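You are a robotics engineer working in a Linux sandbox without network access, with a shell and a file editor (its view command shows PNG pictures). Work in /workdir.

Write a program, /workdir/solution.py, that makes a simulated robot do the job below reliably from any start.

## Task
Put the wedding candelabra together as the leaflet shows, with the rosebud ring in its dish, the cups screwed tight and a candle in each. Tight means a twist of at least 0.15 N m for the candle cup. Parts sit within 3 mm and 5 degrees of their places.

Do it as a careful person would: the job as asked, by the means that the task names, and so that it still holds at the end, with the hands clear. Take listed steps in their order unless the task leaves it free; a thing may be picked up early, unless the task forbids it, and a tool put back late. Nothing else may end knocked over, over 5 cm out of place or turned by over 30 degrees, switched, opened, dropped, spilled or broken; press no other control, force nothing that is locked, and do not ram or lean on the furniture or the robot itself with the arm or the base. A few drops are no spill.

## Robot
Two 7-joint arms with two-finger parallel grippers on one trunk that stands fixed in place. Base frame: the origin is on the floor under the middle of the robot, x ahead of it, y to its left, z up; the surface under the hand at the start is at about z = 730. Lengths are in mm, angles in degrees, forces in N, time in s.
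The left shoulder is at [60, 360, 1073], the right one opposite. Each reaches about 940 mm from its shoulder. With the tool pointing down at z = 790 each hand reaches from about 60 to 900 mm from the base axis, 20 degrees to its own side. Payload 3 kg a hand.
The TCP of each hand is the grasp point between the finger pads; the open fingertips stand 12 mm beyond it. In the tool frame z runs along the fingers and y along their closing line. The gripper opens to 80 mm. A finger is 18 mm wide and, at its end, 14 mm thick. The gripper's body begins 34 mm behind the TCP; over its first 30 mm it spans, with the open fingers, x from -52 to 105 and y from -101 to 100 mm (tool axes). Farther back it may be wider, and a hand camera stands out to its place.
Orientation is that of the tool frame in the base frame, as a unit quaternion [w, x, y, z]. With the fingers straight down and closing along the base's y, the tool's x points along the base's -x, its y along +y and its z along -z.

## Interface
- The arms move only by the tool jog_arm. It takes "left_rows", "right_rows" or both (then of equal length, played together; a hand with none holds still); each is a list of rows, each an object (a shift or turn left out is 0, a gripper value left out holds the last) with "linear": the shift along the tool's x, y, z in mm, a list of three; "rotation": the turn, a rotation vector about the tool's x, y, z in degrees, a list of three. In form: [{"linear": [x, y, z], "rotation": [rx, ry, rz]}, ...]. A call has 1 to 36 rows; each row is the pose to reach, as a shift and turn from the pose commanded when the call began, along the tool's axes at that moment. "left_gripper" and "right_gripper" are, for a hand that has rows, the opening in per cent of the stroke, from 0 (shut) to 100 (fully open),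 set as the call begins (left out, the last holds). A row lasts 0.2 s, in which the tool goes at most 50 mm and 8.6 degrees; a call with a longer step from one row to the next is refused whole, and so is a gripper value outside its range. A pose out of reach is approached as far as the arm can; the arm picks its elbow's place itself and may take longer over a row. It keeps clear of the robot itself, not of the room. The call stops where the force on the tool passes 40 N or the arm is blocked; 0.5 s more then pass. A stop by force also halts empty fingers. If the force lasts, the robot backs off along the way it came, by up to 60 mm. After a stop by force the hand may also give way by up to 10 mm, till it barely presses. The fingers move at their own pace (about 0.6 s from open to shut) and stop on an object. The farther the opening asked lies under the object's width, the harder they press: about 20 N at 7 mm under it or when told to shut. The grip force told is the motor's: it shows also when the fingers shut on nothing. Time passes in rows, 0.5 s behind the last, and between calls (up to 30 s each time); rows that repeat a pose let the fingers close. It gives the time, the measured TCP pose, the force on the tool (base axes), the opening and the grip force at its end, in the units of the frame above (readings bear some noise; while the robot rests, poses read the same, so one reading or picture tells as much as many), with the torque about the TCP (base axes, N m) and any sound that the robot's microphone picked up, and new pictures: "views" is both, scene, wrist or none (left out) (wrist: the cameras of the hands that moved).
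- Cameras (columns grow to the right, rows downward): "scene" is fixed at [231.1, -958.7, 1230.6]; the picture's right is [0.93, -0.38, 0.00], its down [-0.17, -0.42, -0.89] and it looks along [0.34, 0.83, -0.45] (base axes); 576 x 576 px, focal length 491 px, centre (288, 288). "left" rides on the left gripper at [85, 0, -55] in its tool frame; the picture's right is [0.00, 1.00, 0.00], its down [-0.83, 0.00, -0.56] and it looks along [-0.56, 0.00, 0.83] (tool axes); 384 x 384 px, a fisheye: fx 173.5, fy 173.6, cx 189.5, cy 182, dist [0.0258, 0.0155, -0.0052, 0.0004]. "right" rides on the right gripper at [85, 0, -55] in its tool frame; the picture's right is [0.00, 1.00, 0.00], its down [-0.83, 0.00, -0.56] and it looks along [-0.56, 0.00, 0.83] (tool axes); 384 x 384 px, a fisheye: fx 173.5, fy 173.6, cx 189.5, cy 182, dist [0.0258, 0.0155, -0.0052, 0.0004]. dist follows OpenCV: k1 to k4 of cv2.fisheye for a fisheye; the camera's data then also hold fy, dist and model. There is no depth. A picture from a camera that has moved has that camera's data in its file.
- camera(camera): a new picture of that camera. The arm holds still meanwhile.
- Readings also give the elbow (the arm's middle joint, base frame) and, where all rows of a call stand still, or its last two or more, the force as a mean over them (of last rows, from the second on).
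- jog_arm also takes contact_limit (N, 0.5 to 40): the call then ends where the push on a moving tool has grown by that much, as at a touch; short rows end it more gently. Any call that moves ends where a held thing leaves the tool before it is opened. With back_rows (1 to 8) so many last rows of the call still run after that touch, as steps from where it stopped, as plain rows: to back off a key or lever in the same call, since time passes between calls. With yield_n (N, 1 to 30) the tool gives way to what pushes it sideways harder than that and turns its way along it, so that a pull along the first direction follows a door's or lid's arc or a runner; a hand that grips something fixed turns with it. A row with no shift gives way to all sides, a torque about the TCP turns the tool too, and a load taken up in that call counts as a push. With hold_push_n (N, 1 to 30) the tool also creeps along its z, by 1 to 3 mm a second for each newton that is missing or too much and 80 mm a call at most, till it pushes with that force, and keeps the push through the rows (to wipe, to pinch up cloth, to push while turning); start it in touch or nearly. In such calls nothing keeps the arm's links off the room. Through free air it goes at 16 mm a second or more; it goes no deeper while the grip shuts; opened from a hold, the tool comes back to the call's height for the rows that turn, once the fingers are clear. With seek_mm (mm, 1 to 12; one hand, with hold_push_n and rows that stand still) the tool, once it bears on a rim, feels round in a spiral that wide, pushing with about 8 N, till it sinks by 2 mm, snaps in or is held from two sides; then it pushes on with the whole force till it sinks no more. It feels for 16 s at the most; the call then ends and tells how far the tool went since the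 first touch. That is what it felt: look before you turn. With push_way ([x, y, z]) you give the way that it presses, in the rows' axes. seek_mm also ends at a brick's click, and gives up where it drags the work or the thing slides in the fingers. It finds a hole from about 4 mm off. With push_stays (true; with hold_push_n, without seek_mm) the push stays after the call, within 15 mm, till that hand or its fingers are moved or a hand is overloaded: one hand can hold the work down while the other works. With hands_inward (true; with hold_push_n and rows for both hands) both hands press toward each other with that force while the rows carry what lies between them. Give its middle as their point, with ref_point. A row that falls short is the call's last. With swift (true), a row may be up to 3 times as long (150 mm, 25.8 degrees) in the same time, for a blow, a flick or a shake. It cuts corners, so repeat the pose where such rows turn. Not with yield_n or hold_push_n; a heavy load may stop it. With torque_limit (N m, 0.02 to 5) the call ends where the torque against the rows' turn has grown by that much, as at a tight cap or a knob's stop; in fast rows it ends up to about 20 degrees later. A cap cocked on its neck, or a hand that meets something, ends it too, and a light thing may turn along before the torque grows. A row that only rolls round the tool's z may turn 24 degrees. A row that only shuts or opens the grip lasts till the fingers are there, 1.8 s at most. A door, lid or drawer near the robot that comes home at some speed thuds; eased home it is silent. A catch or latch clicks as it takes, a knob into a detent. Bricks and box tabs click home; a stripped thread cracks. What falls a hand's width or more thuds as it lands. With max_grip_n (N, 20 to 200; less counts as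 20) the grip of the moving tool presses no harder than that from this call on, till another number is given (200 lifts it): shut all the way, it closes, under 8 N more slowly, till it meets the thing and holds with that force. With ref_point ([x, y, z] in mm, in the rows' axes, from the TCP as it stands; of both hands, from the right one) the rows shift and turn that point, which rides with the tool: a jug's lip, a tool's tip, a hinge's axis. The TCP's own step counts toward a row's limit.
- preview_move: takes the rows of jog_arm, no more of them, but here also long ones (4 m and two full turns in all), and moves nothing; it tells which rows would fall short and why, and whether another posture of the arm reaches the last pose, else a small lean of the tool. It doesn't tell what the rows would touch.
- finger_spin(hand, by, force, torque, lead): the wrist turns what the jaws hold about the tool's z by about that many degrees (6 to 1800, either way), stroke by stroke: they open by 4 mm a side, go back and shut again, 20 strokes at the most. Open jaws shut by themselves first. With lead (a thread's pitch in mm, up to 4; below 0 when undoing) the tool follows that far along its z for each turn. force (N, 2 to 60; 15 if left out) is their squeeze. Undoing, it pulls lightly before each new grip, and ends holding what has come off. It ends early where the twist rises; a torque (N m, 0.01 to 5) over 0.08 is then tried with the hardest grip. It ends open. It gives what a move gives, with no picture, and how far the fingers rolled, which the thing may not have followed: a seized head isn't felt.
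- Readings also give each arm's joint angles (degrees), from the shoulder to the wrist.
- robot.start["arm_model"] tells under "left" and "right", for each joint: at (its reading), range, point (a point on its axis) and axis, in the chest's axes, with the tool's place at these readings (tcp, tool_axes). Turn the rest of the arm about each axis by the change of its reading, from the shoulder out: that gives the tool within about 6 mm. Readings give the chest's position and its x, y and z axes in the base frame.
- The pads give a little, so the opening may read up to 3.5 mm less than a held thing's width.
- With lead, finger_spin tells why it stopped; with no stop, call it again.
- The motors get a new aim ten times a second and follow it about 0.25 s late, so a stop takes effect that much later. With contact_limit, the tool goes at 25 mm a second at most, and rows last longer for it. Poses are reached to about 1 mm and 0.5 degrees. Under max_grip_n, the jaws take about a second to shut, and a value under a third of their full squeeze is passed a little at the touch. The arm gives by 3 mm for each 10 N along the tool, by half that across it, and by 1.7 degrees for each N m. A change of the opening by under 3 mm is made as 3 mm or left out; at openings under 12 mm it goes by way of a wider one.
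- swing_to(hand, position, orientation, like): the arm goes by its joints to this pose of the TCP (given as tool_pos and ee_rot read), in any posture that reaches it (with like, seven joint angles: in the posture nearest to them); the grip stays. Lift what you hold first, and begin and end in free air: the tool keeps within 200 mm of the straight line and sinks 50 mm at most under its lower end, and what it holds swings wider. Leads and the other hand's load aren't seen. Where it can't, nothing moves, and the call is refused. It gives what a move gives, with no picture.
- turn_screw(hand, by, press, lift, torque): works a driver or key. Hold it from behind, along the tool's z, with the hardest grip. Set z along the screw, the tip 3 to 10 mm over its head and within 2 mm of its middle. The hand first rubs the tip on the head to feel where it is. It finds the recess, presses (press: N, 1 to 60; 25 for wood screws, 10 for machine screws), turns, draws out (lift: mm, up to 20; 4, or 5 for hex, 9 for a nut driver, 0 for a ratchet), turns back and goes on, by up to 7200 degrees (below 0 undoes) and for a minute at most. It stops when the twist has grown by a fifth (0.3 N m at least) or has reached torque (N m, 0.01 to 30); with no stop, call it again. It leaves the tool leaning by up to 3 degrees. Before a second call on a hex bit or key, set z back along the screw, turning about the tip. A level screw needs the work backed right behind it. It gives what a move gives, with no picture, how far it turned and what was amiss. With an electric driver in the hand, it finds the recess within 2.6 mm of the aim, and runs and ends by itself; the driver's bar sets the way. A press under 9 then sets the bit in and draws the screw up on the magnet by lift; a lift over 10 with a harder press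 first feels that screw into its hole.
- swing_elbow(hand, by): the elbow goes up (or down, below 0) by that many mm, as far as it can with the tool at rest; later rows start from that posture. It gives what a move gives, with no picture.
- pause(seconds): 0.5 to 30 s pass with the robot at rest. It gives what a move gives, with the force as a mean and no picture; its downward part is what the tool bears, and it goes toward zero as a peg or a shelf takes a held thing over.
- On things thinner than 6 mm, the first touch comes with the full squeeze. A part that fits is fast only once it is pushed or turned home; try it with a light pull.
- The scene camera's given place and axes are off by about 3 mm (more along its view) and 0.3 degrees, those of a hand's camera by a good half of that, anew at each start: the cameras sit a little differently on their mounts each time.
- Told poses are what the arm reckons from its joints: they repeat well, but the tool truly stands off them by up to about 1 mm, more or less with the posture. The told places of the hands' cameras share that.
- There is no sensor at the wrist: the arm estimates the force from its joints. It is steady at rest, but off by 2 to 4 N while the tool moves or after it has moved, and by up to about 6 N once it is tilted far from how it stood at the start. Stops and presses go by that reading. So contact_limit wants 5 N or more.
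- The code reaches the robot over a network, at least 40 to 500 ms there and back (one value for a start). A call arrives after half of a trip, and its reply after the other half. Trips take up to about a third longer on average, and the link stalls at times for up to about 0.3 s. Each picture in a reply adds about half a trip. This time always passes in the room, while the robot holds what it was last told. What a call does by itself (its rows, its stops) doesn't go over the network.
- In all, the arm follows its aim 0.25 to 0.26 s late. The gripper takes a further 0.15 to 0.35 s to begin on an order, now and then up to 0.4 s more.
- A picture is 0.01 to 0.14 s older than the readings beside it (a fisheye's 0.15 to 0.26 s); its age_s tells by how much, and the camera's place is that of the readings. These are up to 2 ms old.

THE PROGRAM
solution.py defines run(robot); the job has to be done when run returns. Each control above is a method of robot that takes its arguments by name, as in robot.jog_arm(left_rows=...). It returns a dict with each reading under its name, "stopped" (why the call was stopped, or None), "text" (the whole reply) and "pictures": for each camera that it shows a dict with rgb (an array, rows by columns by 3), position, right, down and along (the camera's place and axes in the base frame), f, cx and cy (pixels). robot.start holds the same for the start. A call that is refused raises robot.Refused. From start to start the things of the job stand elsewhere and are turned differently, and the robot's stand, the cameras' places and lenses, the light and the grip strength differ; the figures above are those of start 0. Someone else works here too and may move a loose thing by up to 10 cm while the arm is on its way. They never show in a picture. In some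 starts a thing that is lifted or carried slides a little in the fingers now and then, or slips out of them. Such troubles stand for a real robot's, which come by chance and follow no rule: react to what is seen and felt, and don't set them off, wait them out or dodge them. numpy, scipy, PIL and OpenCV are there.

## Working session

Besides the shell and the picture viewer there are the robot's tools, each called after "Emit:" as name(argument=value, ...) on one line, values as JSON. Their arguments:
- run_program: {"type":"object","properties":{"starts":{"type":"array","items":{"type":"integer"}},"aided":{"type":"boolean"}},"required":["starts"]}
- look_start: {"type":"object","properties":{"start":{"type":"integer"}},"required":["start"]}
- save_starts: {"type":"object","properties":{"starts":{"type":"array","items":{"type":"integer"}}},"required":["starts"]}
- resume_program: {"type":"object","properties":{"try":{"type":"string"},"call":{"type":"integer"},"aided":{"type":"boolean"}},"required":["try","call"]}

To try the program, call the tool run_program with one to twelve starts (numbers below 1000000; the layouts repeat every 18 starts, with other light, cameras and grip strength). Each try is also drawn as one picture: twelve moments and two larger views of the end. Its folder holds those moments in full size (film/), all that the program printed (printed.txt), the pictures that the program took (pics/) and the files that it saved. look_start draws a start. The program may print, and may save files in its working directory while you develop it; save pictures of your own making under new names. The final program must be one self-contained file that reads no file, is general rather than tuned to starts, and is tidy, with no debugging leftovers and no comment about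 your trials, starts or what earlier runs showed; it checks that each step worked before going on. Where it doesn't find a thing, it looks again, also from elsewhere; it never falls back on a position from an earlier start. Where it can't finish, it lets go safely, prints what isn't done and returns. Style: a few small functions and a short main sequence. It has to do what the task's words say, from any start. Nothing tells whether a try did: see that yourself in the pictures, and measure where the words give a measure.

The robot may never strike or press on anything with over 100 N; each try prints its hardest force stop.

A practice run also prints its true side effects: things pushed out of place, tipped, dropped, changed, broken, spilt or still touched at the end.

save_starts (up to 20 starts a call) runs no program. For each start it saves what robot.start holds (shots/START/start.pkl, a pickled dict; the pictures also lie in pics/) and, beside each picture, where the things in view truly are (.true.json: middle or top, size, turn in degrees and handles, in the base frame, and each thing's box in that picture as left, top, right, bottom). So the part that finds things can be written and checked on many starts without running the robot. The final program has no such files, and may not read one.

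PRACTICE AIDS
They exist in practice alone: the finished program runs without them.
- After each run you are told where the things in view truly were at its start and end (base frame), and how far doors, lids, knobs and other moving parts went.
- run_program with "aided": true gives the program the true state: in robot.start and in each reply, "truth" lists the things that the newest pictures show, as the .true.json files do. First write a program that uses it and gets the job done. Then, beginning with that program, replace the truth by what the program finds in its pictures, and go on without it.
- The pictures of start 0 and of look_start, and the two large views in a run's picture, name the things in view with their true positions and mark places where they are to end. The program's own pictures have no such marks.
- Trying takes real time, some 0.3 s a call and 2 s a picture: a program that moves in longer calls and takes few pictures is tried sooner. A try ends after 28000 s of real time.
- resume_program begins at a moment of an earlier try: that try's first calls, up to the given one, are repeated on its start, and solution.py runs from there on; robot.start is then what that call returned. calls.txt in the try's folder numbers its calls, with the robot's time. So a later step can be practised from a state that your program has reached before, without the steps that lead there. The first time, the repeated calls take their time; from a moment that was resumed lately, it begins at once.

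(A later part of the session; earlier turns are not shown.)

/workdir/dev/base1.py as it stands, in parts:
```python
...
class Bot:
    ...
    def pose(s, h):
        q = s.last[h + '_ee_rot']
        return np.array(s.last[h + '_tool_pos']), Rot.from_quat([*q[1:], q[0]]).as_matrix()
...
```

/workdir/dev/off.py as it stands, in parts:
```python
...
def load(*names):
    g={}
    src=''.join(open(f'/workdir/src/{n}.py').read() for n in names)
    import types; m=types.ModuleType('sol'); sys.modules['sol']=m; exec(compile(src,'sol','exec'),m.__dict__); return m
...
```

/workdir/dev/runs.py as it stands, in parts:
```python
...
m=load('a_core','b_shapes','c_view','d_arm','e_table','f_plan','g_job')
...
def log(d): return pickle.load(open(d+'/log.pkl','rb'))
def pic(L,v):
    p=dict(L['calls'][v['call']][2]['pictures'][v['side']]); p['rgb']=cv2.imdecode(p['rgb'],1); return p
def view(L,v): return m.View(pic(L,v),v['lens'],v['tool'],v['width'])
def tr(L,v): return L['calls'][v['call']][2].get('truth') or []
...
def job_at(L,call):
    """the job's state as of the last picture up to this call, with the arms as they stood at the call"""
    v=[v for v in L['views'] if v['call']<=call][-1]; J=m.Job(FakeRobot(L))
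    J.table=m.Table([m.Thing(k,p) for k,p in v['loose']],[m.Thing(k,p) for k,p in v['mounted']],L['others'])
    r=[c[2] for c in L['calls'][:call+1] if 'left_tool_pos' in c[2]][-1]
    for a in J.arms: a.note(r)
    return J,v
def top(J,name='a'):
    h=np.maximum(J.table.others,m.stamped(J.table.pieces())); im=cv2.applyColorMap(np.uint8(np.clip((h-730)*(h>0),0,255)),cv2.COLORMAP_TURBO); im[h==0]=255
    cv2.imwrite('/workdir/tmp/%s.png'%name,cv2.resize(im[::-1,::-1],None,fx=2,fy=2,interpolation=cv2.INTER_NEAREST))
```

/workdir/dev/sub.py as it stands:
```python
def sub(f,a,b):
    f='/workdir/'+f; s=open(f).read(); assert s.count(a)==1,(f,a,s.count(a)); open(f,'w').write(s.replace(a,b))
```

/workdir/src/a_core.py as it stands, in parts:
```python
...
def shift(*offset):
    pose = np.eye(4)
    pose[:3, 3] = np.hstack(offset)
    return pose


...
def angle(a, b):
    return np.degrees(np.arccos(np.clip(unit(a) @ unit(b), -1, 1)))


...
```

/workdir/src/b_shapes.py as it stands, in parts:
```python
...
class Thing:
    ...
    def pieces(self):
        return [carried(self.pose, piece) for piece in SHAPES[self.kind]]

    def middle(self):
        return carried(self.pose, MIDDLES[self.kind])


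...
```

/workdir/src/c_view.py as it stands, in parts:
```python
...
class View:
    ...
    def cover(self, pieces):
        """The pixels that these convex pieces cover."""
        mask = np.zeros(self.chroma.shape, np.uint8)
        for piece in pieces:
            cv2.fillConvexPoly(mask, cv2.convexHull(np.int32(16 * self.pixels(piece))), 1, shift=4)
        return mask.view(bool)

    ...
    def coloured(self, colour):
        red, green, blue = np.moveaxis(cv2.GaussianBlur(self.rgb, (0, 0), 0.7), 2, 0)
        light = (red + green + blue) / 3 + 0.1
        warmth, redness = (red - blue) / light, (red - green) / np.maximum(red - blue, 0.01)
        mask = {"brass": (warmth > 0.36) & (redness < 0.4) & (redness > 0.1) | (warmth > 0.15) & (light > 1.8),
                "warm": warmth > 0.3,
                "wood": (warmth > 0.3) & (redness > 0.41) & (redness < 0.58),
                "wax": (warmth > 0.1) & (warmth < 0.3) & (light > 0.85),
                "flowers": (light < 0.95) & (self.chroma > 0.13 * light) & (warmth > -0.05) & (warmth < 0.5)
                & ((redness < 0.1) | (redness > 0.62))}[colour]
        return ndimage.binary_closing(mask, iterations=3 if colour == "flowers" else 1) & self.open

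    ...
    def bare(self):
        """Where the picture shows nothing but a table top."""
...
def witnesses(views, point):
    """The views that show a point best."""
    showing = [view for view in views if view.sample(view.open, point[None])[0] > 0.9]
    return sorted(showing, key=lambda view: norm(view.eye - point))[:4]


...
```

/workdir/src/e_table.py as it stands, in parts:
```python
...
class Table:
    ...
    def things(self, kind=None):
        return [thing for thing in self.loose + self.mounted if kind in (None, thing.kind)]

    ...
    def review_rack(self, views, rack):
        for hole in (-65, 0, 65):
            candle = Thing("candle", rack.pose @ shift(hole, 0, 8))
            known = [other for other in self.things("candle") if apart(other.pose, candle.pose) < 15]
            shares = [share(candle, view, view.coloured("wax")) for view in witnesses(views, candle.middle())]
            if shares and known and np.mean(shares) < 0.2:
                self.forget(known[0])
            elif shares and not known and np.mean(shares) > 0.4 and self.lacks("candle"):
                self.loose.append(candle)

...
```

```bash
cd /workdir; ls runs | tail -20; ls start0/pics; cat dev/runs.py dev/log.py dev/fake.py dev/allfake.sh; cat tmp/s4.py tmp/s7.py
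```

```text
021_start5
021_start6
021_start7
021_start8
021_start9
022_start0
022_start14
022_start3
022_start4
022_start6
022_start8
023_start15
023_start6
024_start11
024_start15
024_start16
024_start17
024_start5
024_start7
024_start9
000_left.json
000_left.png
000_right.json
000_right.png
000_scene.json
000_scene.png
from off import *
m=load('a_core','b_shapes','c_view','d_arm','e_table','f_plan','g_job')
inv=np.linalg.inv; norm=np.linalg.norm
def log(d): return pickle.load(open(d+'/log.pkl','rb'))
def pic(L,v):
    p=dict(L['calls'][v['call']][2]['pictures'][v['side']]); p['rgb']=cv2.imdecode(p['rgb'],1); return p
def view(L,v): return m.View(pic(L,v),v['lens'],v['tool'],v['width'])
def tr(L,v): return L['calls'][v['call']][2].get('truth') or []
def mid(kind): return (55 if kind=='candle' else 59.5 if kind=='foot' else m.MIDDLES[kind][2])*m.Z
def true_of(L,v,kind,pose):
    c=m.carried(pose,mid(kind)); T=[u for u in tr(L,v) if u['name']==NAMES[kind]]
    if not T: return None,None
    u=min(T,key=lambda u:norm(c-u['centre'])); return u,np.array(u['centre'])-c
class FakeRobot:
    def __init__(s,L): s.start=L['start']
def job_at(L,call):
    """the job's state as of the last picture up to this call, with the arms as they stood at the call"""
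    v=[v for v in L['views'] if v['call']<=call][-1]; J=m.Job(FakeRobot(L))
    J.table=m.Table([m.Thing(k,p) for k,p in v['loose']],[m.Thing(k,p) for k,p in v['mounted']],L['others'])
    r=[c[2] for c in L['calls'][:call+1] if 'left_tool_pos' in c[2]][-1]
    for a in J.arms: a.note(r)
    return J,v
def top(J,name='a'):
    h=np.maximum(J.table.others,m.stamped(J.table.pieces())); im=cv2.applyColorMap(np.uint8(np.clip((h-730)*(h>0),0,255)),cv2.COLORMAP_TURBO); im[h==0]=255
    cv2.imwrite('/workdir/tmp/%s.png'%name,cv2.resize(im[::-1,::-1],None,fx=2,fy=2,interpolation=cv2.INTER_NEAREST))

# ================================================================ development logging
import pickle, time, traceback, sys
np.set_printoptions(precision=1, suppress=True, linewidth=200)
LOG = dict(views=[], calls=[]); JOB = []; OUT = open('log.txt', 'w')
def say(*a): print('[%d %.0f]' % (len(LOG['calls']), LOG.get('t', 0)), *a, file=OUT, flush=True)
class Spy:
    def __init__(s, r): s.r = r; s.start = r.start; s.Refused = r.Refused
    def __getattr__(s, name):
        def call(**k):
            rep = getattr(s.r, name)(**k); LOG['t'] = rep.get('time_s', LOG.get('t', 0)); LOG['truth'] = rep.get('truth') or LOG.get('truth')
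            keep = {a: b for a, b in rep.items() if a not in ('pictures',)}
            keep['pictures'] = {c: {**p, 'rgb': cv2.imencode('.png', p['rgb'])[1]} for c, p in (rep.get('pictures') or {}).items()}
            LOG['calls'].append((name, k, keep))
            if name == 'preview_move':
                if 'short' in rep['text']: say('    PREVIEW', rep['text'][:200])
            elif name != 'camera':
                h = k.get('hand') or ('left' if 'left_rows' in k else 'right')
                extra = [l for l in rep['text'].split('\n') if not l.startswith(('left', 'right', 'chest', 'time_s', 'stops so'))]
                if extra or 'contact_limit' in k: say('   ', name, h, [a for a in k if a in ('contact_limit', 'seek_mm')], rep[h + '_tool_pos'], 'F', rep[h + '_wrist_force'], 'w', rep[h + '_grip_width'], [e[:110] for e in extra])
            return rep
        return call
def hook(cls, name, before=None, after=None):
    f = getattr(cls, name)
    def g(*a, **k):
        b = before(*a, **k) if before else None
        r = f(*a, **k)
        if after: after(r, b, *a, **k)
        return r
    setattr(cls, name, g)
NAMES = {'foot': 'candelabra foot', 'dish': 'flower dish', 'ring': 'rosebud ring', 'sleeve': 'column sleeve', 'bar': 'candelabra arm bar', 'pan': 'drip pan', 'cup': 'candle cup', 'candle': 'taper candle', 'rack': 'candle rack'}
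def versus(t):
    c = carried(t.pose, (55 if t.kind == 'candle' else 59.5 if t.kind == 'foot' else MIDDLES[t.kind][2]) * Z)
    T = [u for u in LOG.get('truth') or [] if u['name'] == NAMES[t.kind]]
    if not T: return ''
    u = min(T, key=lambda u: norm(c - u['centre'])); return 'ERR %s %s tilt %s yaw %s' % (t.kind, c - u['centre'], u['tilt'], u['yaw'])
def state(job): return dict(loose=[(t.kind, t.pose) for t in job.table.loose], mounted=[(t.kind, t.pose) for t in job.table.mounted], held=job.held and (job.held.thing.kind, job.held.grip))
def looked(view, b, arm):
    LOG['views'].append(dict(call=len(LOG['calls']) - 1, tag=sys._getframe(3 if sys._getframe(2).f_code.co_name == 'sight_base' else 2).f_code.co_name, side=arm.side, tool=arm.pose, width=arm.width, lens=arm.lens_error, **state(JOB[0])))
hook(Arm, 'look', after=looked)
hook(Arm, 'swing', after=lambda r, b, arm, goal: say('swing', arm.side, r, b, arm.joints), before=lambda arm, goal: arm.joints)
hook(Job, '__init__', after=lambda r, b, job, robot: JOB.append(job))
hook(Job, 'survey', after=lambda r, b, job, **k: say('survey', [a.lens_error for a in job.arms], 'lacks', [k for k in SHAPES if job.table.lacks(k)], [(t.kind, t.middle().round()) for t in job.table.loose if t.score and t.score < .68]))
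hook(Job, 'take', before=lambda job, p: say('TAKE', p.thing.kind, p.arm.side, p.thing.middle(), 'cost %.0f' % p.cost, 'pick', p.arm.coded(p.thing.pose @ p.grip, 0)[[3, 5]], 'place', p.arm.coded(p.goal @ p.grip, 0)[[0, 1, 2, 3, 5]]),
     after=lambda r, b, job, p: say('  took', p.arm.width, p.arm.joints.round()))
hook(Job, 'approach', after=lambda r, b, job, arm, thing, *a: say('  seen', r.middle() - thing.middle(), versus(r)))
hook(Job, 'sight_slide', before=lambda job, v: job.held.grip, after=lambda r, b, job, v: say('  slide %.0f' % norm((job.held.grip - b)[:3, 3]), versus(job.held_part())))
hook(Table, 'follow_mounted', before=lambda t, v: t.mounted[0].pose, after=lambda r, b, t, v: say('  base', 'LOST' if r is None else '', (t.mounted[0].pose - b)[:3, 3], 'yaw %.1f' % bearing(t.mounted[0].pose[:3, 0]), versus(t.mounted[0]), versus(t.mounted[-1])))
hook(Arm, 'touch', after=lambda r, b, arm, *a: say('  touch %.1f' % r))
hook(Job, 'seat', after=lambda r, b, job, p: say('  SEATED', p.thing.kind, r))
_lower = Job.lower
def lower(arm, place, kind):
    r = _lower(arm, place, kind); say('  LOWERED', kind, r, (arm.pose - place)[:3, 3]); return r
Job.lower = staticmethod(lower)
hook(Job, 'drop_ring', after=lambda r, b, job, arm, place, *a: say('  LOWERED ring', r, (arm.pose - place)[:3, 3]))
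_ro = ring_offset
def ring_offset(view, base):
    r = _ro(view, base); g = lambda n: [np.array(u['centre'][:2]) for u in LOG.get('truth') or [] if u['name'] == NAMES[n]]
    say('  RING', r[:2], g('ring') and g('ring')[0] - g('foot')[0]); return r
hook(Table, 'shows', after=lambda r, b, t, v, p: r or say('  NOT SHOWN', p.kind))
hook(Mishap, '__init__', before=lambda e, *a: say('MISHAP', *a))
_run = run
def run(robot):
    LOG['start'] = {k: v for k, v in robot.start.items() if k != 'pictures'}
    try: _run(Spy(robot))
    except Exception: say(traceback.format_exc()); print(traceback.format_exc()[-600:])
    finally:
        say('END', 'cpu %.0f' % time.process_time()); LOG['others'] = JOB[0].table.others; pickle.dump(LOG, open('log.pkl', 'wb'))
"""dry run: perfect arm, synthetic vision skipped; catches python errors and route failures"""
import sys; sys.path.insert(0,'/workdir/dev')
from off import *
m=load('a_core','b_shapes','c_view','d_arm','e_table','f_plan','g_job')
out={**pickle.load(open('/workdir/tmp/d0.pkl','rb')),**pickle.load(open('/workdir/tmp/d1.pkl','rb'))}
class V:
    def __init__(s,*a): s.open=np.ones((4,4),bool); s.lens=s.tool=s.opening=None
    def cover(s,p): return s.open
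    def past(s,t): return s
m.View=V; m.lens_error=lambda v:np.zeros(3); m.match=lambda *a,**k:(np.eye(4),1); m.Arm.look=lambda s:V(); m.Table.review=lambda *a:None; m.Table.shows=lambda *a:True; m.ring_offset=lambda *a:np.array([2.5*np.cos(N[0]),2.5*np.sin(N[0]),0]); m.search_stand=lambda *a:np.eye(4); m.Job.sight_slide=lambda *a:None
J=[]; N=[0]
def jog(s,poses,opening=None,**k):
    N[0]+=1; last=s.pose
    for p in poses:
        d=np.linalg.inv(last)@p; assert np.linalg.norm(d[:3,3])<50 and np.linalg.norm(m.rotation_of(d))<8.6,(d[:3,3],m.rotation_of(d)); last=p
        c=s.coded(p,s.joints[6]); s.joints=s.joints.copy(); s.joints[6]=s.sign*(c[3]-m.bearing(p[:3,3]-s.pivots[0]))
    s.pose=poses[-1]; q=s.posture(s.pose,(3,)*7); name=sys._getframe(2).f_code.co_name; s.stopped=None
    if name=='touch' and 'contact_limit' in k:
        f=sys._getframe(2).f_locals; g=sys._getframe(3).f_locals; s.pose=m.raised(f['goal'],119-m.SEATS[g['kind']] if g.get('highest',1) is None else 0)
    if q is None: print('   unreachable',s.side,name,s.coded(s.pose,s.joints[6]))
    else:
        if abs(q[6]-s.joints[6])>150: print('   winding',name,q[6],s.joints[6])
        s.joints=q
    if opening is not None:
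        s.width=opening; f=sys._getframe(2).f_locals
        if name=='take': s.width=np.mean(f['hold'].widths)
        if name=='feel_square' and opening==0: a=np.radians(m.bearing(s.pose[:3,1])-TH); s.width=9*(abs(np.cos(a))+abs(np.sin(a)))
    return True
m.Arm.jog=jog; m.Arm.can_follow=lambda *a:True; m.Arm.note0=m.Arm.note
m.Arm.note=lambda s,r: s.note0(r) if 'left_tool_pos' in r else (setattr(s,'stopped','twist'),r)[1]
m.Arm.swing=lambda s,g: setattr(s,'joints',s.posture(g))
oi=m.Mishap.__init__
def mi(e,*a):
    f=sys._getframe(1).f_locals
    if 'ends' in f: print(f['ends'],sys._getframe(3).f_code.co_name)
m.Mishap.__init__=mi
for s in map(int,sys.argv[1:]):
    TH=s*37%90
    class R:
        start=pickle.load(open(f'/workdir/shots/{s}/start.pkl','rb'))
        finger_spin=lambda **k:{'fingers rolled':1000}
    def mo(t,v): t.loose=[m.Thing(k,p) for k,p,sc,_ in out[s]]; t.others=np.load('/workdir/tmp/others%d.npy'%s)
    m.Table.map_others=mo; t0=time.time(); N[0]=0; print('layout',s); m.run(R); print('   calls',N[0],'%.0fs'%(time.time()-t0),flush=True)
cd /workdir; (python3 dev/fake.py 0 1 2 3 4 5 6 7 8 > tmp/f0.txt 2>&1 & python3 dev/fake.py 9 10 11 12 13 14 15 16 17 > tmp/f1.txt 2>&1; wait); cat tmp/f0.txt tmp/f1.txt | grep -v "^The cand" | tr '\n' ' ' | cut -c1-2500
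import sys; sys.path.insert(0,'/workdir/dev')
from runs import *
import collections
R=collections.defaultdict(list); A=collections.defaultdict(list)
def own(W,part,rest):
    col=[c for c,k in m.COLOURS.items() if part.kind in k][0]
    place=W.cover(part.pieces())&W.open&~m.ndimage.binary_dilation(W.cover([p for t in rest if part.kind!='ring' or t.kind not in('foot','dish') for p in t.pieces()]))
    n=place.sum(); mask=W.coloured(col)|(W.coloured('warm') if col=='brass' else False)
    return n,(place&mask).sum()/max(n,1),(place&W.bare).sum()/max(n,1)
for d in sorted(glob.glob(sys.argv[1])):
    L=log(d); V=[v for v in L['views'] if v['tag']=='sight_from_aside']
    for i,v in enumerate(V):
        W=view(L,v); T=m.Table([],[m.Thing(k,p) for k,p in v['mounted']],None); T.follow_mounted(W)
        R[T.mounted[-1].kind].append(own(W,T.mounted[-1],T.mounted[:-1]))
        if i+1<len(V):
            k,p=V[i+1]['mounted'][-1]; A[k].append(own(W,m.Thing(k,T.mounted[0].pose@inv(V[i+1]['mounted'][0][1])@p),T.mounted))
for k in R:
    print(k,'present',' '.join('%d:%.2f/%.2f'%r for r in R[k])); print('   absent',' '.join('%d:%.2f/%.2f'%r for r in A[k]))
import sys; sys.path.insert(0,'/workdir/dev')
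from runs import *
for d,c in (('runs/024_start16',490),('runs/024_start16',548),('runs/024_start17',487)):
    L=log(d); J,v=job_at(L,c); W=view(L,v); print(d,v['call'],v['tag'],[(t.kind,t.middle().round()) for t in J.table.loose],[(u['name'],u['centre']) for u in tr(L,v) if 'rack' in u['name'] or 'taper' in u['name']])
    rack=J.table.things('rack')[0]; f=m.refined(rack,[W]); print('  rack',f.score,m.gap(f,rack),m.share(rack,W,W.bare),m.angle(W.eye-rack.middle(),m.Z),[m.share(t,W,W.coloured('wax')) for t in J.table.loose if t.kind=='candle'])
    cv2.imwrite('tmp/m%d.png'%c,np.hstack([W.lens['rgb'][...,::-1],np.uint8(W.coloured('wax')[...,None]*np.array([255,255,255]))]))
cv2.imwrite('tmp/a.png',np.vstack([cv2.imread('tmp/m%d.png'%c)[:320] for c in (490,548,487)]))
L=log('runs/024_start5'); J,v=job_at(L,445); arm=J.arms[1]
a=np.array([600,-156.6]);b=np.array([383.7,227.5]); c=np.array([442,166.]); t=m.unit(b-a); print('pass distance',abs(np.cross(np.r_[t,0],np.r_[c-a,0])[2]))
```

View /workdir/start0/pics/000_scene.png

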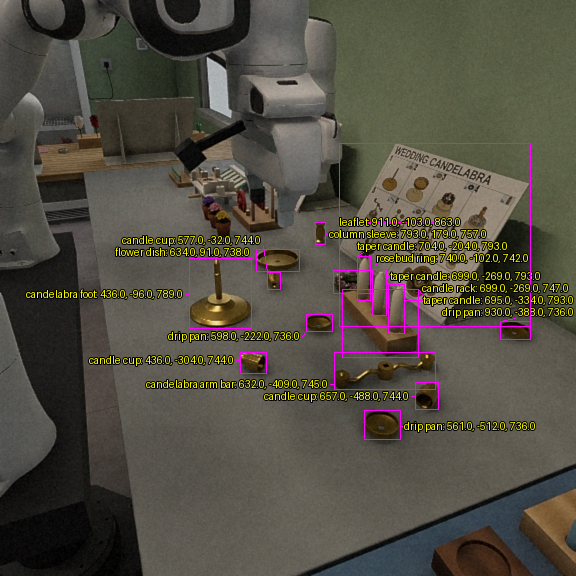

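```bash
cd /workdir; ls tmp | tr '\n' ' '; ls pics | head; cat > tmp/lf.py <<'E'
import sys; sys.path.insert(0,'/workdir/dev')
from runs import *
best=[]
for d in sorted(glob.glob('runs/02[24]_*')):
    L=log(d)
    for v in L['views']:
        lf=[u for u in tr(L,v) if u['name']=='leaflet']
        if not lf: continue
        p=pic(L,v); c=np.array(lf[0]['centre']); r=c-p['position']
        a=m.angle(r,np.array(p['along']))
        best.append((norm(r)+4*a,d,v['call'],norm(r),a,p))
best.sort(key=lambda b:b[0])
for b in best[:6]: print(b[:5])
cv2.imwrite('tmp/a.png',np.hstack([cv2.resize(b[5]['rgb'][...,::-1],None,fx=2,fy=2,interpolation=cv2.INTER_CUBIC) for b in best[:2]]))
E
python3 tmp/lf.py
```

```text
a.png a1.py a10.py a11.py a2.py a3.py a4.py a5.py a6.py a7.py a8.py a9.py b.png ba.pkl c.png d0.pkl d1.pkl f0.txt f1.txt lay.png m0.png m1.png m2.png m487.png m490.png m548.png o0.txt o1.txt others0.npy others1.npy others10.npy others11.npy others12.npy others13.npy others14.npy others15.npy others16.npy others17.npy others2.npy others3.npy others4.npy others5.npy others6.npy others7.npy others8.npy others9.npy r1.py s1.py s2.py s3.py s4.py s5.py s6.py s7.py src_021 t.py t10.py t11.py t12.py t13.py t2.py t3.py t4.py t5.py t6.py t7.py t8.py t9.py v.png (np.float64(343.61940885672306), 'runs/024_start17', 486, np.float64(324.4828654952369), np.float64(4.784135840371539))
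(np.float64(356.6756497256194), 'runs/024_start17', 21, np.float64(205.98589757553788), np.float64(37.67243803752038))
(np.float64(359.2532908004233), 'runs/024_start15', 315, np.float64(197.7692342099751), np.float64(40.371014147612044))
(np.float64(361.420295016629), 'runs/024_start16', 485, np.float64(324.04539805403806), np.float64(9.343724240647733))
(np.float64(362.8084775824602), 'runs/024_start16', 543, np.float64(322.4558884560801), np.float64(10.088147281595024))
(np.float64(368.6012597337053), 'runs/022_start0', 182, np.float64(201.57733007458947), np.float64(41.755982414778956))
```

View /workdir/tmp/a.png

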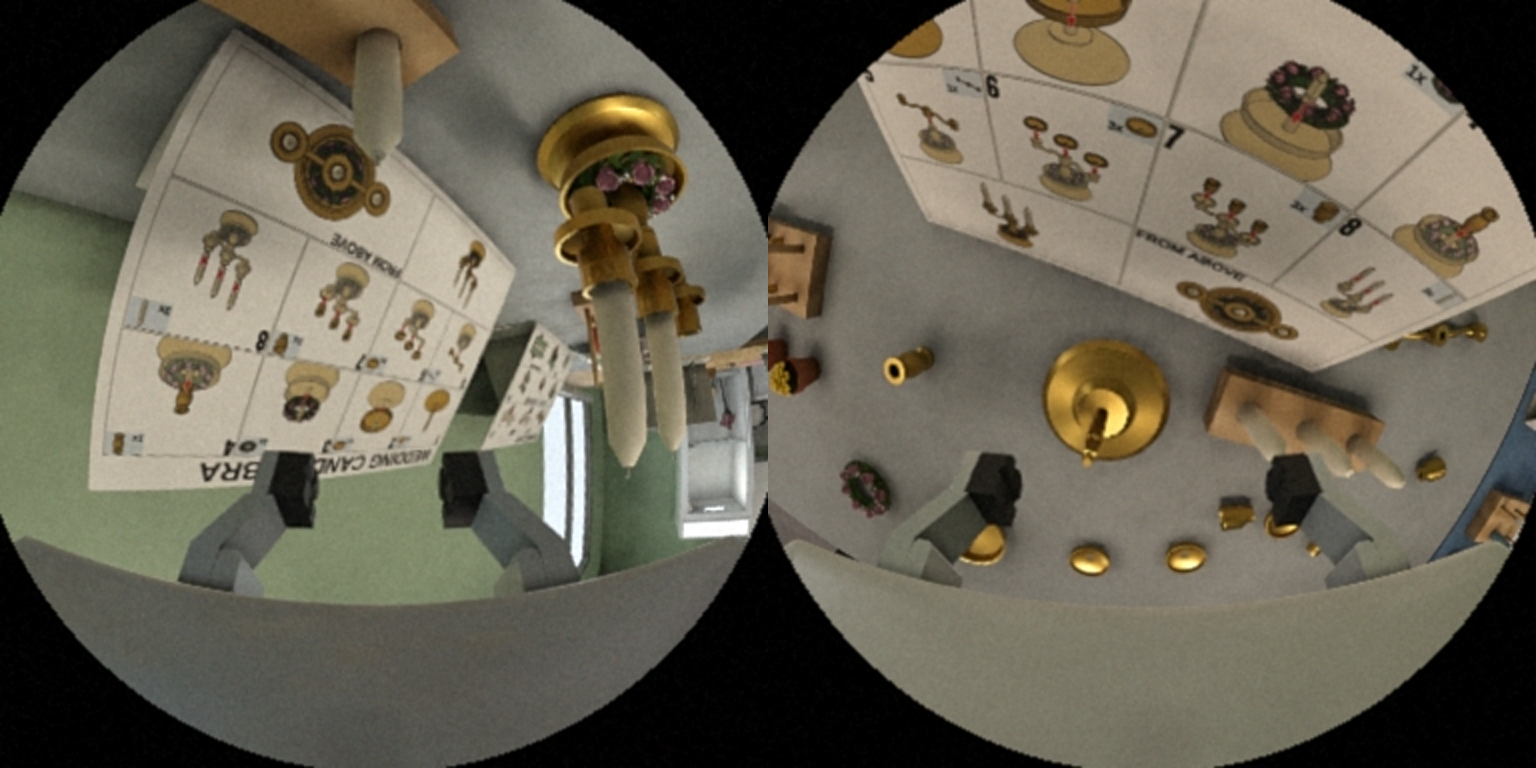

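```bash
cd /workdir; cat > tmp/w1.py <<'E'
import sys; sys.path.insert(0,'/workdir/dev')
from runs import *
import pickle
rows=[]
for d in sorted(glob.glob('runs/02[124]_*')):
    try: L=log(d)
    except Exception: continue
    for v in L['views']:
        T=tr(L,v); rack=[u for u in T if u['name']=='candle rack']
        racks=[m.Thing(k,p) for k,p in v['loose'] if k=='rack']
        if not rack or not racks: continue
        rack=rack[0]; R=racks[0]
        if norm(R.middle()[:2]-np.array(rack['centre'][:2]))>8: continue
        p=pic(L,v)
        if norm(p['position']-R.middle())>420: continue
        W=view(L,v)
        red, green, blue = np.moveaxis(cv2.GaussianBlur(W.rgb, (0, 0), 0.7), 2, 0)
        light = (red + green + blue) / 3 + 0.1
        warmth, redness = (red - blue) / light, (red - green) / np.maximum(red - blue, 0.01)
        for hole in (-65,0,65):
            c=m.Thing('candle',R.pose@m.shift(hole,0,8))
            if not m.witnesses([W],c.middle()): continue
            there=any(u['name']=='taper candle' and norm(np.array(u['centre'])-c.middle())<10 for u in T)
            place=W.cover(c.pieces())&W.open
            if place.sum()<30: continue
            rows.append(dict(d=d,call=v['call'],tag=v['tag'],there=there,n=place.sum(),light=light[place],warmth=warmth[place],red=redness[place],bare=W.bare[place],dist=norm(W.eye-c.middle()),hole=hole,held=v['held'] is not None))
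pickle.dump(rows,open('tmp/wax.pkl','wb'))
print(len(rows))
E
time python3 tmp/w1.py
cat > tmp/w2.py <<'E'
import pickle,numpy as np
np.set_printoptions(precision=2,suppress=True,linewidth=200)
R=[r for r in pickle.load(open('/workdir/tmp/wax.pkl','rb')) if r['tag'] in('approach','survey')]
P=[r for r in R if r['there']];A=[r for r in R if not r['there']]
print(len(P),len(A))
q=[0,1,5,25,50,75,95,99,100]
for k in('light','warmth'): print(k,np.percentile([np.median(r[k]) for r in P],q),np.percentile([np.median(r[k]) for r in A],q))
for w0,w1,l in[(.1,.3,.85),(.1,.3,.6),(.08,.3,.6),(.07,.3,.6),(.06,.3,.5),(.08,.33,.5),(.05,.3,.5)]:
    f=lambda r:np.mean((r['warmth']>w0)&(r['warmth']<w1)&(r['light']>l))
    print(w0,w1,l,np.percentile([f(r) for r in P],q),np.percentile([f(r) for r in A],q))
E
python3 tmp/w2.py
```

```text
1306
851 143
light [0.73 0.8  0.88 1.03 1.11 1.2  1.37 1.47 1.59] [0.65 0.7  0.74 0.83 0.96 1.06 1.28 1.32 1.32]
warmth [0.11 0.15 0.16 0.19 0.21 0.25 0.33 0.42 0.47] [-0.04 -0.01  0.03  0.45  0.51  0.56  0.6   0.61  0.63]
0.1 0.3 0.85 [0.09 0.19 0.32 0.54 0.62 0.71 0.83 0.91 0.95] [0.   0.   0.   0.   0.02 0.04 0.05 0.08 0.22]
0.1 0.3 0.6 [0.13 0.26 0.41 0.56 0.65 0.73 0.84 0.91 0.97] [0.   0.   0.   0.02 0.03 0.04 0.05 0.09 0.22]
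0.08 0.3 0.6 [0.14 0.26 0.42 0.58 0.67 0.74 0.85 0.93 0.99] [0.   0.   0.   0.02 0.04 0.05 0.06 0.17 0.23]
0.07 0.3 0.6 [0.14 0.27 0.43 0.59 0.67 0.74 0.85 0.94 0.99] [0.   0.   0.   0.02 0.04 0.05 0.07 0.2  0.3 ]
0.06 0.3 0.5 [0.14 0.27 0.43 0.59 0.68 0.75 0.85 0.94 1.  ] [0.   0.   0.   0.03 0.04 0.05 0.07 0.34 0.41]
0.08 0.33 0.5 [0.21 0.32 0.48 0.63 0.71 0.78 0.88 0.95 0.99] [0.   0.   0.   0.03 0.04 0.05 0.07 0.17 0.24]
0.05 0.3 0.5 [0.14 0.27 0.43 0.6  0.68 0.75 0.85 0.95 1.  ] [0.   0.   0.   0.03 0.05 0.06 0.09 0.46 0.6 ]
real	0m34.520s
user	0m33.487s
sys	0m1.083s
```

```bash
cd /workdir; cat >> tmp/w2.py <<'E'
f=lambda r:np.mean((r['warmth']>.09)&(r['warmth']<.35)&(r['light']>.6))
print(np.percentile([f(r) for r in P],q),np.percentile([f(r) for r in A],q))
for r in sorted(P,key=f)[:12]: print('P',r['d'],r['call'],r['tag'],r['n'],r['hole'],round(r['dist']),round(f(r),2),np.percentile(r['warmth'],[10,30,50,70,90]),np.percentile(r['light'],[10,50,90]),np.percentile(r['red'],[10,50,90]))
for r in sorted(A,key=f)[-6:]: print('A',r['d'],r['call'],r['tag'],r['n'],r['hole'],round(r['dist']),round(f(r),2),np.percentile(r['warmth'],[10,30,50,70,90]),np.percentile(r['light'],[10,50,90]))
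E
python3 tmp/w2.py | tail -19
```

```text
[0.23 0.36 0.51 0.65 0.72 0.79 0.9  0.95 0.98] [0.   0.   0.   0.03 0.04 0.05 0.08 0.13 0.25]
P runs/021_start4 173 approach 242 65 436 0.23 [0.22 0.4  0.43 0.45 0.51] [0.64 1.09 1.42] [0.42 0.47 0.5 ]
P runs/022_start4 166 approach 253 65 435 0.26 [0.21 0.38 0.44 0.45 0.51] [0.68 1.06 1.4 ] [0.43 0.48 0.51]
P runs/022_start3 369 approach 322 65 284 0.31 [0.03 0.23 0.38 0.5  0.53] [0.67 1.04 1.34] [0.39 0.47 0.5 ]
P runs/022_start4 381 approach 442 -65 362 0.31 [0.26 0.34 0.42 0.57 0.63] [0.88 1.15 1.27] [0.4  0.46 0.49]
P runs/022_start4 381 approach 669 0 299 0.32 [0.27 0.35 0.41 0.57 0.64] [0.88 1.17 1.34] [0.4  0.46 0.49]
P runs/021_start5 351 approach 646 0 287 0.32 [0.26 0.34 0.45 0.48 0.54] [0.93 1.33 1.59] [0.44 0.49 0.5 ]
P runs/022_start0 454 approach 340 65 369 0.34 [0.25 0.33 0.42 0.44 0.5 ] [1.   1.41 1.7 ] [0.41 0.47 0.49]
P runs/022_start3 373 approach 980 0 201 0.34 [0.24 0.33 0.42 0.53 0.61] [0.68 1.05 1.3 ] [0.41 0.47 0.51]
P runs/024_start5 280 approach 679 0 285 0.35 [0.25 0.33 0.44 0.5  0.55] [0.93 1.33 1.58] [0.44 0.48 0.5 ]
P runs/024_start15 433 approach 1201 0 235 0.37 [0.22 0.29 0.41 0.51 0.62] [0.6  1.07 1.44] [0.35 0.48 0.54]
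P runs/021_start5 264 approach 638 0 270 0.37 [0.24 0.31 0.43 0.53 0.68] [0.97 1.39 1.74] [0.47 0.49 0.51]
P runs/024_start9 233 approach 461 -65 313 0.38 [0.22 0.31 0.41 0.48 0.5 ] [0.88 1.27 1.43] [0.44 0.47 0.49]
A runs/024_start16 602 approach 414 -65 285 0.08 [0.09 0.43 0.5  0.54 0.66] [0.29 1.04 1.27]
A runs/021_start13 526 approach 449 -65 284 0.09 [0.   0.4  0.45 0.52 0.64] [0.31 1.05 1.28]
A runs/024_start7 676 approach 443 -65 295 0.09 [0.   0.41 0.47 0.54 0.71] [0.24 0.96 1.15]
A runs/021_start10 495 approach 1267 0 202 0.11 [0.2  0.43 0.46 0.55 0.68] [0.24 1.13 1.37]
A runs/024_start17 527 survey 426 0 346 0.15 [0.08 0.21 0.48 0.58 0.68] [0.5  1.01 1.26]
A runs/024_start17 509 survey 491 0 362 0.25 [0.17 0.4  0.46 0.54 0.64] [0.66 1.12 1.33]
```

```bash
cd /workdir; PYTHONPATH=dev python3 - <<'E'
from sub import sub
sub('src/c_view.py','"wax": (warmth > 0.1) & (warmth < 0.3) & (light > 0.85),','"wax": (warmth > 0.09) & (warmth < 0.34) & (light > 0.6),')
sub('src/e_table.py','known and np.mean(shares) < 0.2:','known and np.mean(shares) < 0.15:')
E
cat dev/sub.py; python3 tmp/s4.py 'runs/02[24]_*' | grep -A1 "^candle" ; python3 tmp/s7.py
```

```text
def sub(f,a,b):
    f='/workdir/'+f; s=open(f).read(); assert s.count(a)==1,(f,a,s.count(a)); open(f,'w').write(s.replace(a,b))
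candle present 1190:0.85/0.00 393:0.80/0.09 315:0.77/0.11 1197:0.91/0.02 381:0.75/0.08 272:0.89/0.07 1256:0.70/0.02 384:0.74/0.05 277:0.60/0.23 1188:0.97/0.00 369:0.88/0.14 371:0.85/0.01 1235:0.91/0.02 388:0.83/0.97 326:0.86/0.11 1178:0.93/0.00 384:0.82/0.95 305:0.92/0.10 1207:0.91/0.00 375:0.85/0.92 294:0.82/0.15 1248:0.95/0.00 386:0.86/0.79 289:0.83/0.15 1139:0.98/0.00 2:0.00/0.00 297:0.86/0.15 1228:0.95/0.00 386:0.89/0.70 381:0.88/0.00 1136:0.92/0.00 1209:0.92/0.00 389:0.84/0.94 301:0.81/0.12
   absent 1183:0.00/0.00 1898:0.00/0.00 319:0.00/1.00 1161:0.00/0.00 1550:0.00/1.00 290:0.01/0.19 1195:0.01/0.42 1871:0.09/0.62 297:0.00/0.99 1236:0.00/0.00 1595:0.01/0.77 281:0.01/0.99 1164:0.00/0.00 2025:0.00/0.86 312:0.00/0.99 1194:0.00/0.00 1910:0.00/0.84 305:0.00/1.00 1233:0.00/0.00 1848:0.12/0.60 295:0.00/1.00 1201:0.00/0.59 1943:0.09/0.37 284:0.00/0.99 1172:0.04/0.81 53:0.00/0.00 1705:0.00/0.82 1211:0.12/0.00 1891:0.13/0.00 287:0.01/0.94 1205:0.00/0.38 1185:0.04/0.75 1884:0.05/0.80 302:0.00/0.98
runs/024_start16 489 approach [('rack', array([ 855., -258.,  747.])), ('candle', array([ 850., -193.,  791.]))] [('taper candle', [847.0, -192.0, 793.0]), ('taper candle', [378.0, 177.0, 913.0]), ('taper candle', [453.0, 197.0, 913.0]), ('candle rack', [853.0, -257.0, 747.0])]
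  rack 0.6389633601429848 1.2898855509118903 0.0018088822355289422 34.17658666403691 [np.float64(0.7163570457634798)]
runs/024_start16 547 approach [('rack', array([ 855., -258.,  747.])), ('candle', array([ 850., -193.,  791.]))] [('taper candle', [847.0, -192.0, 793.0]), ('taper candle', [378.0, 177.0, 913.0]), ('taper candle', [453.0, 197.0, 913.0]), ('candle rack', [853.0, -257.0, 747.0])]
  rack 0.6577181208053692 1.2575473646830915 0.000869187309865276 34.21705767607575 [np.float64(0.7075535512965051)]
runs/024_start17 486 approach [('rack', array([ 713., -106.,  747.])), ('candle', array([710., -41., 791.]))] [('taper candle', [710.0, -41.0, 793.0]), ('taper candle', [652.0, 74.0, 913.0]), ('taper candle', [624.0, 146.0, 913.0]), ('candle rack', [713.0, -106.0, 747.0])]
  rack 0.5025553662691652 1.7139372462133906 0.015265325902592683 19.09816511407542 [np.float64(0.6828193832599119)]
pass distance 20.622177395553024
```

```bash
cd /workdir; tail -40 runs/024_start5/log.txt | cut -c1-260; grep -n "MISHAP" runs/022_start4/log.txt; cat > tmp/r2.py <<'E'
import sys; sys.path.insert(0,'/workdir/dev')
from runs import *
L=log('runs/024_start5')
for i in range(440,min(len(L['calls']),462)):
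    n,k,r=L['calls'][i]; print(i,n,r.get('right_tool_pos'),r.get('right_joint angles'),r.get('stopped'), r['text'][:150] if n=='preview_move' else '')
E
python3 tmp/r2.py
```

```text
[376 721]   base  [-0.2  0.3 -0. ] yaw 1.2 ERR foot [ 0.9 -0.5  0.5] tilt 0 yaw -89.0 ERR cup [ 1.  -1.2 -0. ] tilt 0 yaw 178.0
[376 721]   slide 0 ERR cup [ 0.  -0.5 -0.2] tilt 90 yaw 10.0
[381 729]     jog_arm right ['contact_limit'] [513.3, 166.2, 873.2] F [0.9, 1.1, 0.1] w 27.8 ['stopped in row 7 (right hand): the force on the tool changed by as much as was asked; the commanded pose now l']
[381 729]   touch 1.6
[384 732]     jog_arm right ['contact_limit'] [518.2, 169.1, 871.1] F [0.3, 0.3, -0.1] w 27.8 ['stopped in row 4 (right hand): the force on the tool changed by as much as was asked; the commanded pose now l']
[384 732]   touch -0.5
[384 732]   LOWERED cup True [-0.7 -0.1 -0.5]
[386 735]   SEATED cup True
[389 739]   base  [ 0.8 -3.6  0. ] yaw -2.0 ERR foot [ 0.7 -1.2  0.5] tilt 0 yaw -92.0 ERR cup [ 0.7 -0.8 -0.5] tilt 0 yaw -70.0
[392 741]   base  [-0.5  0.1  0. ] yaw -2.1 ERR foot [ 0.2 -1.   0.5] tilt 0 yaw -92.0 ERR cup [ 0.2 -0.8 -0.5] tilt 0 yaw -70.0
[396 747]     jog_arm right ['contact_limit'] [519.1, 161.1, 874.1] F [1.3, -1.3, 0.9] w 43.9 []
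[397 778]     finger_spin right [] [518.5, 162.0, 873.0] F [0.0, -0.2, -0.1] w 44.5 ['fingers rolled: 400.0', 'strokes: 4']
[398 780]     jog_arm right ['contact_limit'] [519.4, 160.8, 872.5] F [1.3, -0.7, 0.8] w 44.5 []
[399 810]     finger_spin right [] [518.7, 162.1, 871.3] F [0.5, 0.0, 0.5] w 44.2 ['fingers rolled: 400.0', 'strokes: 4']
[400 813]     jog_arm right ['contact_limit'] [519.0, 161.1, 871.7] F [0.5, 0.1, 1.0] w 44.2 []
[401 840]     finger_spin right [] [518.4, 161.2, 870.7] F [0.2, -0.4, 1.4] w 44.7 ['fingers rolled: 292.0', 'strokes: 4', 'stopped: the twist at the wrist rose to the torque asked for']
[403 843] TAKE candle right [ 820.  -219.8  790.7] cost 1 pick [56.9  0. ] place [441.2 164.  945.  102.9   0. ]
[411 852]   seen [-0.5  0.4 -0.2] ERR candle [ 0.5 -0.3 -0.5] tilt 0 yaw -93.0
[412 854]     jog_arm right ['contact_limit'] [819.6, -219.8, 825.0] F [0.6, -0.1, 0.8] w 37.7 []
[414 858]   took 19.5 [  6.  55.   7.  63.  -6.  63. -44.]
[419 866]   base  [ 0.5 -0.3  0. ] yaw -2.3 ERR foot [ 0.8 -1.3  0.5] tilt 0 yaw -92.0 ERR cup [ 0.7 -1.4  0. ] tilt 0 yaw -74.0
[425 874]     jog_arm right ['contact_limit'] [441.6, 164.4, 944.9] F [0.7, 0.2, 1.7] w 19.5 ['stopped in row 11 (right hand): the force on the tool changed by as much as was asked; the commanded pose now ']
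[425 874]   touch -0.7
[425 874]   LOWERED candle True [-0.2  0.9 -0.7]
[427 878]   SEATED candle True
[432 882]   base  [-0.   0.6  0. ] yaw -2.5 ERR foot [ 0.7 -0.7  0.5] tilt 0 yaw -92.0 ERR candle [ 0.7  0.3 -0. ] tilt 0 yaw -47.0
[432 882] TAKE candle right [ 823.5 -154.8  790.7] cost 10 pick [41.9  0. ] place [363.8 167.8 945.  132.5   0. ]
[440 890]   seen [-0.7 -0.  -0.4] ERR candle [ 0.8 -0.9 -0.7] tilt 0 yaw -93.0
[441 893]     jog_arm right ['contact_limit'] [822.0, -154.7, 823.7] F [1.6, -1.9, 1.3] w 38.5 []
[443 896]   took 19.0 [ 12.  61.   6.  51.  -5.  69. -25.]
[448 906]     jog_arm right [] [381.6, 236.0, 977.4] F [0.7, 0.3, -0.4] w 19.2 ['stopped in row 2 (right hand): the force on the tool passed its limit at 61 N (the readings are from after the']
[448 906] MISHAP the right hand didn't get there: stopped in row 2 (right hand): the force on the tool passed its limit at 61 N (the readings are from after the stop); the commanded pose is now the measured one
[449 907] MISHAP the right hand has no clear way
[450 908] MISHAP the right hand has no clear way
[451 910] MISHAP the right hand has no clear way
[452 912] MISHAP the right hand has no clear way
[453 913] MISHAP the right hand has no clear way
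[454 915] MISHAP the right hand has no clear way
[455 916] MISHAP the right hand has no clear way
[458 923] END cpu 42
92:[281 478] MISHAP the cup isn't where it was
158:[435 1029] MISHAP the right hand has no clear way
440 jog_arm [822.0, -154.7, 823.7] [12.4, 65.5, 5.3, 51.2, -5.7, 63.7, -24.7] None 
441 jog_arm [822.3, -155.0, 823.9] [12.2, 65.9, 5.5, 50.4, -5.4, 64.3, -25.0] None 
442 jog_arm [822.6, -154.6, 878.5] [12.1, 61.2, 5.8, 50.9, -5.2, 68.6, -25.1] None 
443 preview_move None None None every row is in reach
444 jog_arm [821.6, -154.2, 979.0] [12.4, 57.1, 6.0, 43.6, -4.9, 80.0, -25.3] None 
445 jog_arm [600.0, -156.6, 977.5] [11.5, 11.4, 9.4, 118.4, -2.1, 50.8, -19.8] None 
446 jog_arm [384.2, 228.0, 981.9] [35.0, 29.4, 31.1, 95.6, -18.1, 59.4, -60.3] None 
447 jog_arm [381.6, 236.0, 977.4] [34.9, 29.8, 31.5, 96.4, -18.1, 56.4, -60.0] stopped in row 2 (right hand): the force on the tool passed its limit at 61 N (the readings are from after the stop); the commanded pose is now the measured one 
448 jog_arm [382.6, 235.2, 979.0] [34.8, 29.7, 31.5, 96.3, -18.1, 56.6, -60.2] None 
449 jog_arm [382.6, 235.2, 979.0] [34.8, 29.7, 31.5, 96.3, -18.1, 56.6, -60.2] None 
450 jog_arm [382.6, 235.2, 979.0] [34.8, 29.7, 31.5, 96.3, -18.1, 56.6, -60.2] None 
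451 jog_arm [382.6, 235.2, 979.0] [34.8, 29.7, 31.5, 96.3, -18.1, 56.6, -60.2] None 
452 jog_arm [382.6, 235.2, 979.0] [34.8, 29.7, 31.5, 96.3, -18.1, 56.6, -60.2] None 
453 jog_arm [382.6, 235.2, 979.0] [34.8, 29.7, 31.5, 96.3, -18.1, 56.6, -60.2] None 
454 jog_arm [382.6, 235.2, 979.0] [34.8, 29.7, 31.5, 96.3, -18.1, 56.6, -60.2] None 
455 preview_move None None None every row is in reach
456 jog_arm [382.6, 235.5, 1003.8] [34.5, 28.2, 32.1, 94.8, -17.0, 59.4, -60.8] None 
457 jog_arm [332.5, -590.1, 1061.4] [-27.7, -34.7, -11.7, 152.8, -7.6, 61.4, -34.0] None 
```

```bash
cd /workdir; cat > tmp/r2.py <<'E'
import sys; sys.path.insert(0,'/workdir/dev')
from runs import *
L=log('runs/024_start5')
for i in range(443,449):
    n,k,r=L['calls'][i]; print(i,n,r.get('time_s'),r.get('right_tool_pos'),r.get('right_ee_rot'),r.get('right_wrist_force'),r.get('right_moment'),r.get('right_elbow'),r.get('left_tool_pos'),r.get('left_elbow'),len(k.get('right_rows',[])),np.round(k['right_rows'][-1]['linear']),np.round(k['right_rows'][-1]['rotation']), r.get('sound'))
print(L['calls'][447][2]['text'])
J,v=job_at(L,445); top(J)
for t in J.table.things(): print(t.kind,t.middle().round())
E
python3 tmp/r2.py; ls runs/024_start5 runs/024_start5/film
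```

```text
443 preview_move None None None None None None None None 23 [ 72. 577. -62.] [  1.   0. -91.] None
444 jog_arm 898.7 [821.6, -154.2, 979.0] [-0.004, -0.357, 0.934, 0.002] [0.3, -0.3, 0.2] [0.17, -0.01, 0.12] [361.1, -285.1, 1176.0] [329.2, 589.1, 1059.8] [-85.0, 371.9, 1365.1] 5 [   1.    1. -100.] [-0.  0.  0.] None
445 jog_arm 901.0 [600.0, -156.6, 977.5] [-0.005, -0.358, 0.934, 0.002] [0.7, -1.6, -0.7] [0.17, 0.16, 0.15] [197.1, -318.1, 1366.8] [329.2, 589.1, 1059.8] [-85.0, 371.9, 1365.1] 8 [165. 148.   2.] [-0.  0.  0.] None
446 jog_arm 904.6 [384.2, 228.0, 981.9] [-0.004, 0.915, -0.404, 0.006] [2.1, -3.1, 8.8] [0.22, -0.02, 0.03] [213.2, -200.8, 1313.8] [329.1, 589.2, 1059.9] [-85.0, 371.9, 1365.1] 15 [-96. 430.   1.] [  1.   0. -90.] None
447 jog_arm 905.5 [381.6, 236.0, 977.4] [-0.021, 0.915, -0.403, 0.002] [0.7, 0.3, -0.4] [-0.07, 0.22, 0.08] [214.1, -199.9, 1311.9] [329.4, 589.6, 1059.6] [-85.0, 371.9, 1365.1] 3 [ 1.  1. 37.] [-1. -0. -0.] None
448 jog_arm 906.7 [382.6, 235.2, 979.0] [-0.021, 0.915, -0.403, 0.002] [2.7, -0.6, 0.0] [-0.03, 0.48, -0.04] [214.1, -199.9, 1311.9] [329.2, 589.2, 1059.8] [-85.0, 371.9, 1365.1] 3 [-0.  0.  0.] [0. 0. 0.] None
time_s: 905.5
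left_tool_pos: [329.4, 589.6, 1059.6]
left_ee_rot: [-0.001, -0.001, 1.0, 0.0]
left_wrist_force: [-1.5, -2.7, 0.6]
left_moment: [0.34, -0.12, 0.09]
left_grip_width: 43.9
left_grip_force: 0.2
left_joint angles: [-10.5, -38.7, -27.8, 152.6, -19.0, 64.1, -24.2]
left_elbow: [-85.0, 371.9, 1365.1]
right_tool_pos: [381.6, 236.0, 977.4]
right_ee_rot: [-0.021, 0.915, -0.403, 0.002]
right_wrist_force: [0.7, 0.3, -0.4]
right_moment: [-0.07, 0.22, 0.08]
right_grip_width: 19.2
right_grip_force: 43.9
right_joint angles: [34.9, 29.8, 31.5, 96.4, -18.1, 56.4, -60.0]
right_elbow: [214.1, -199.9, 1311.9]
right joints allow a turn about the tool's z of: [190.0, -160.0]
chest position: [0.2, 0.3, 1073.2]
chest axes: [[1.0, 0.0001, -0.0001], [-0.0001, 1.0, -0.0004], [0.0001, 0.0004, 1.0]]
stops so far: 1, the hardest at 61 N
stopped in row 2 (right hand): the force on the tool passed its limit at 61 N (the readings are from after the stop); the commanded pose is now the measured one
rack [ 823. -155.  747.]
candle [ 823. -155.  791.]
candle [827. -90. 791.]
foot [442. 164. 748.]
dish [442. 164. 770.]
ring [442. 164. 777.]
sleeve [442. 164. 792.]
bar [442. 164. 834.]
pan [442. 164. 847.]
pan [364. 168. 847.]
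pan [520. 161. 847.]
cup [442. 164. 861.]
cup [364. 168. 861.]
cup [520. 161. 861.]
candle [442. 164. 911.]
runs/024_start5:
calls.txt
film
film.png
log.pkl
log.txt
pics
printed.txt
solution.py

runs/024_start5/film:
00_0s.png
01_37s.png
02_65s.png
03_105s.png
04_137s.png
05_200s.png
06_257s.png
07_362s.png
08_472s.png
09_669s.png
10_810s.png
11_923s.png
```

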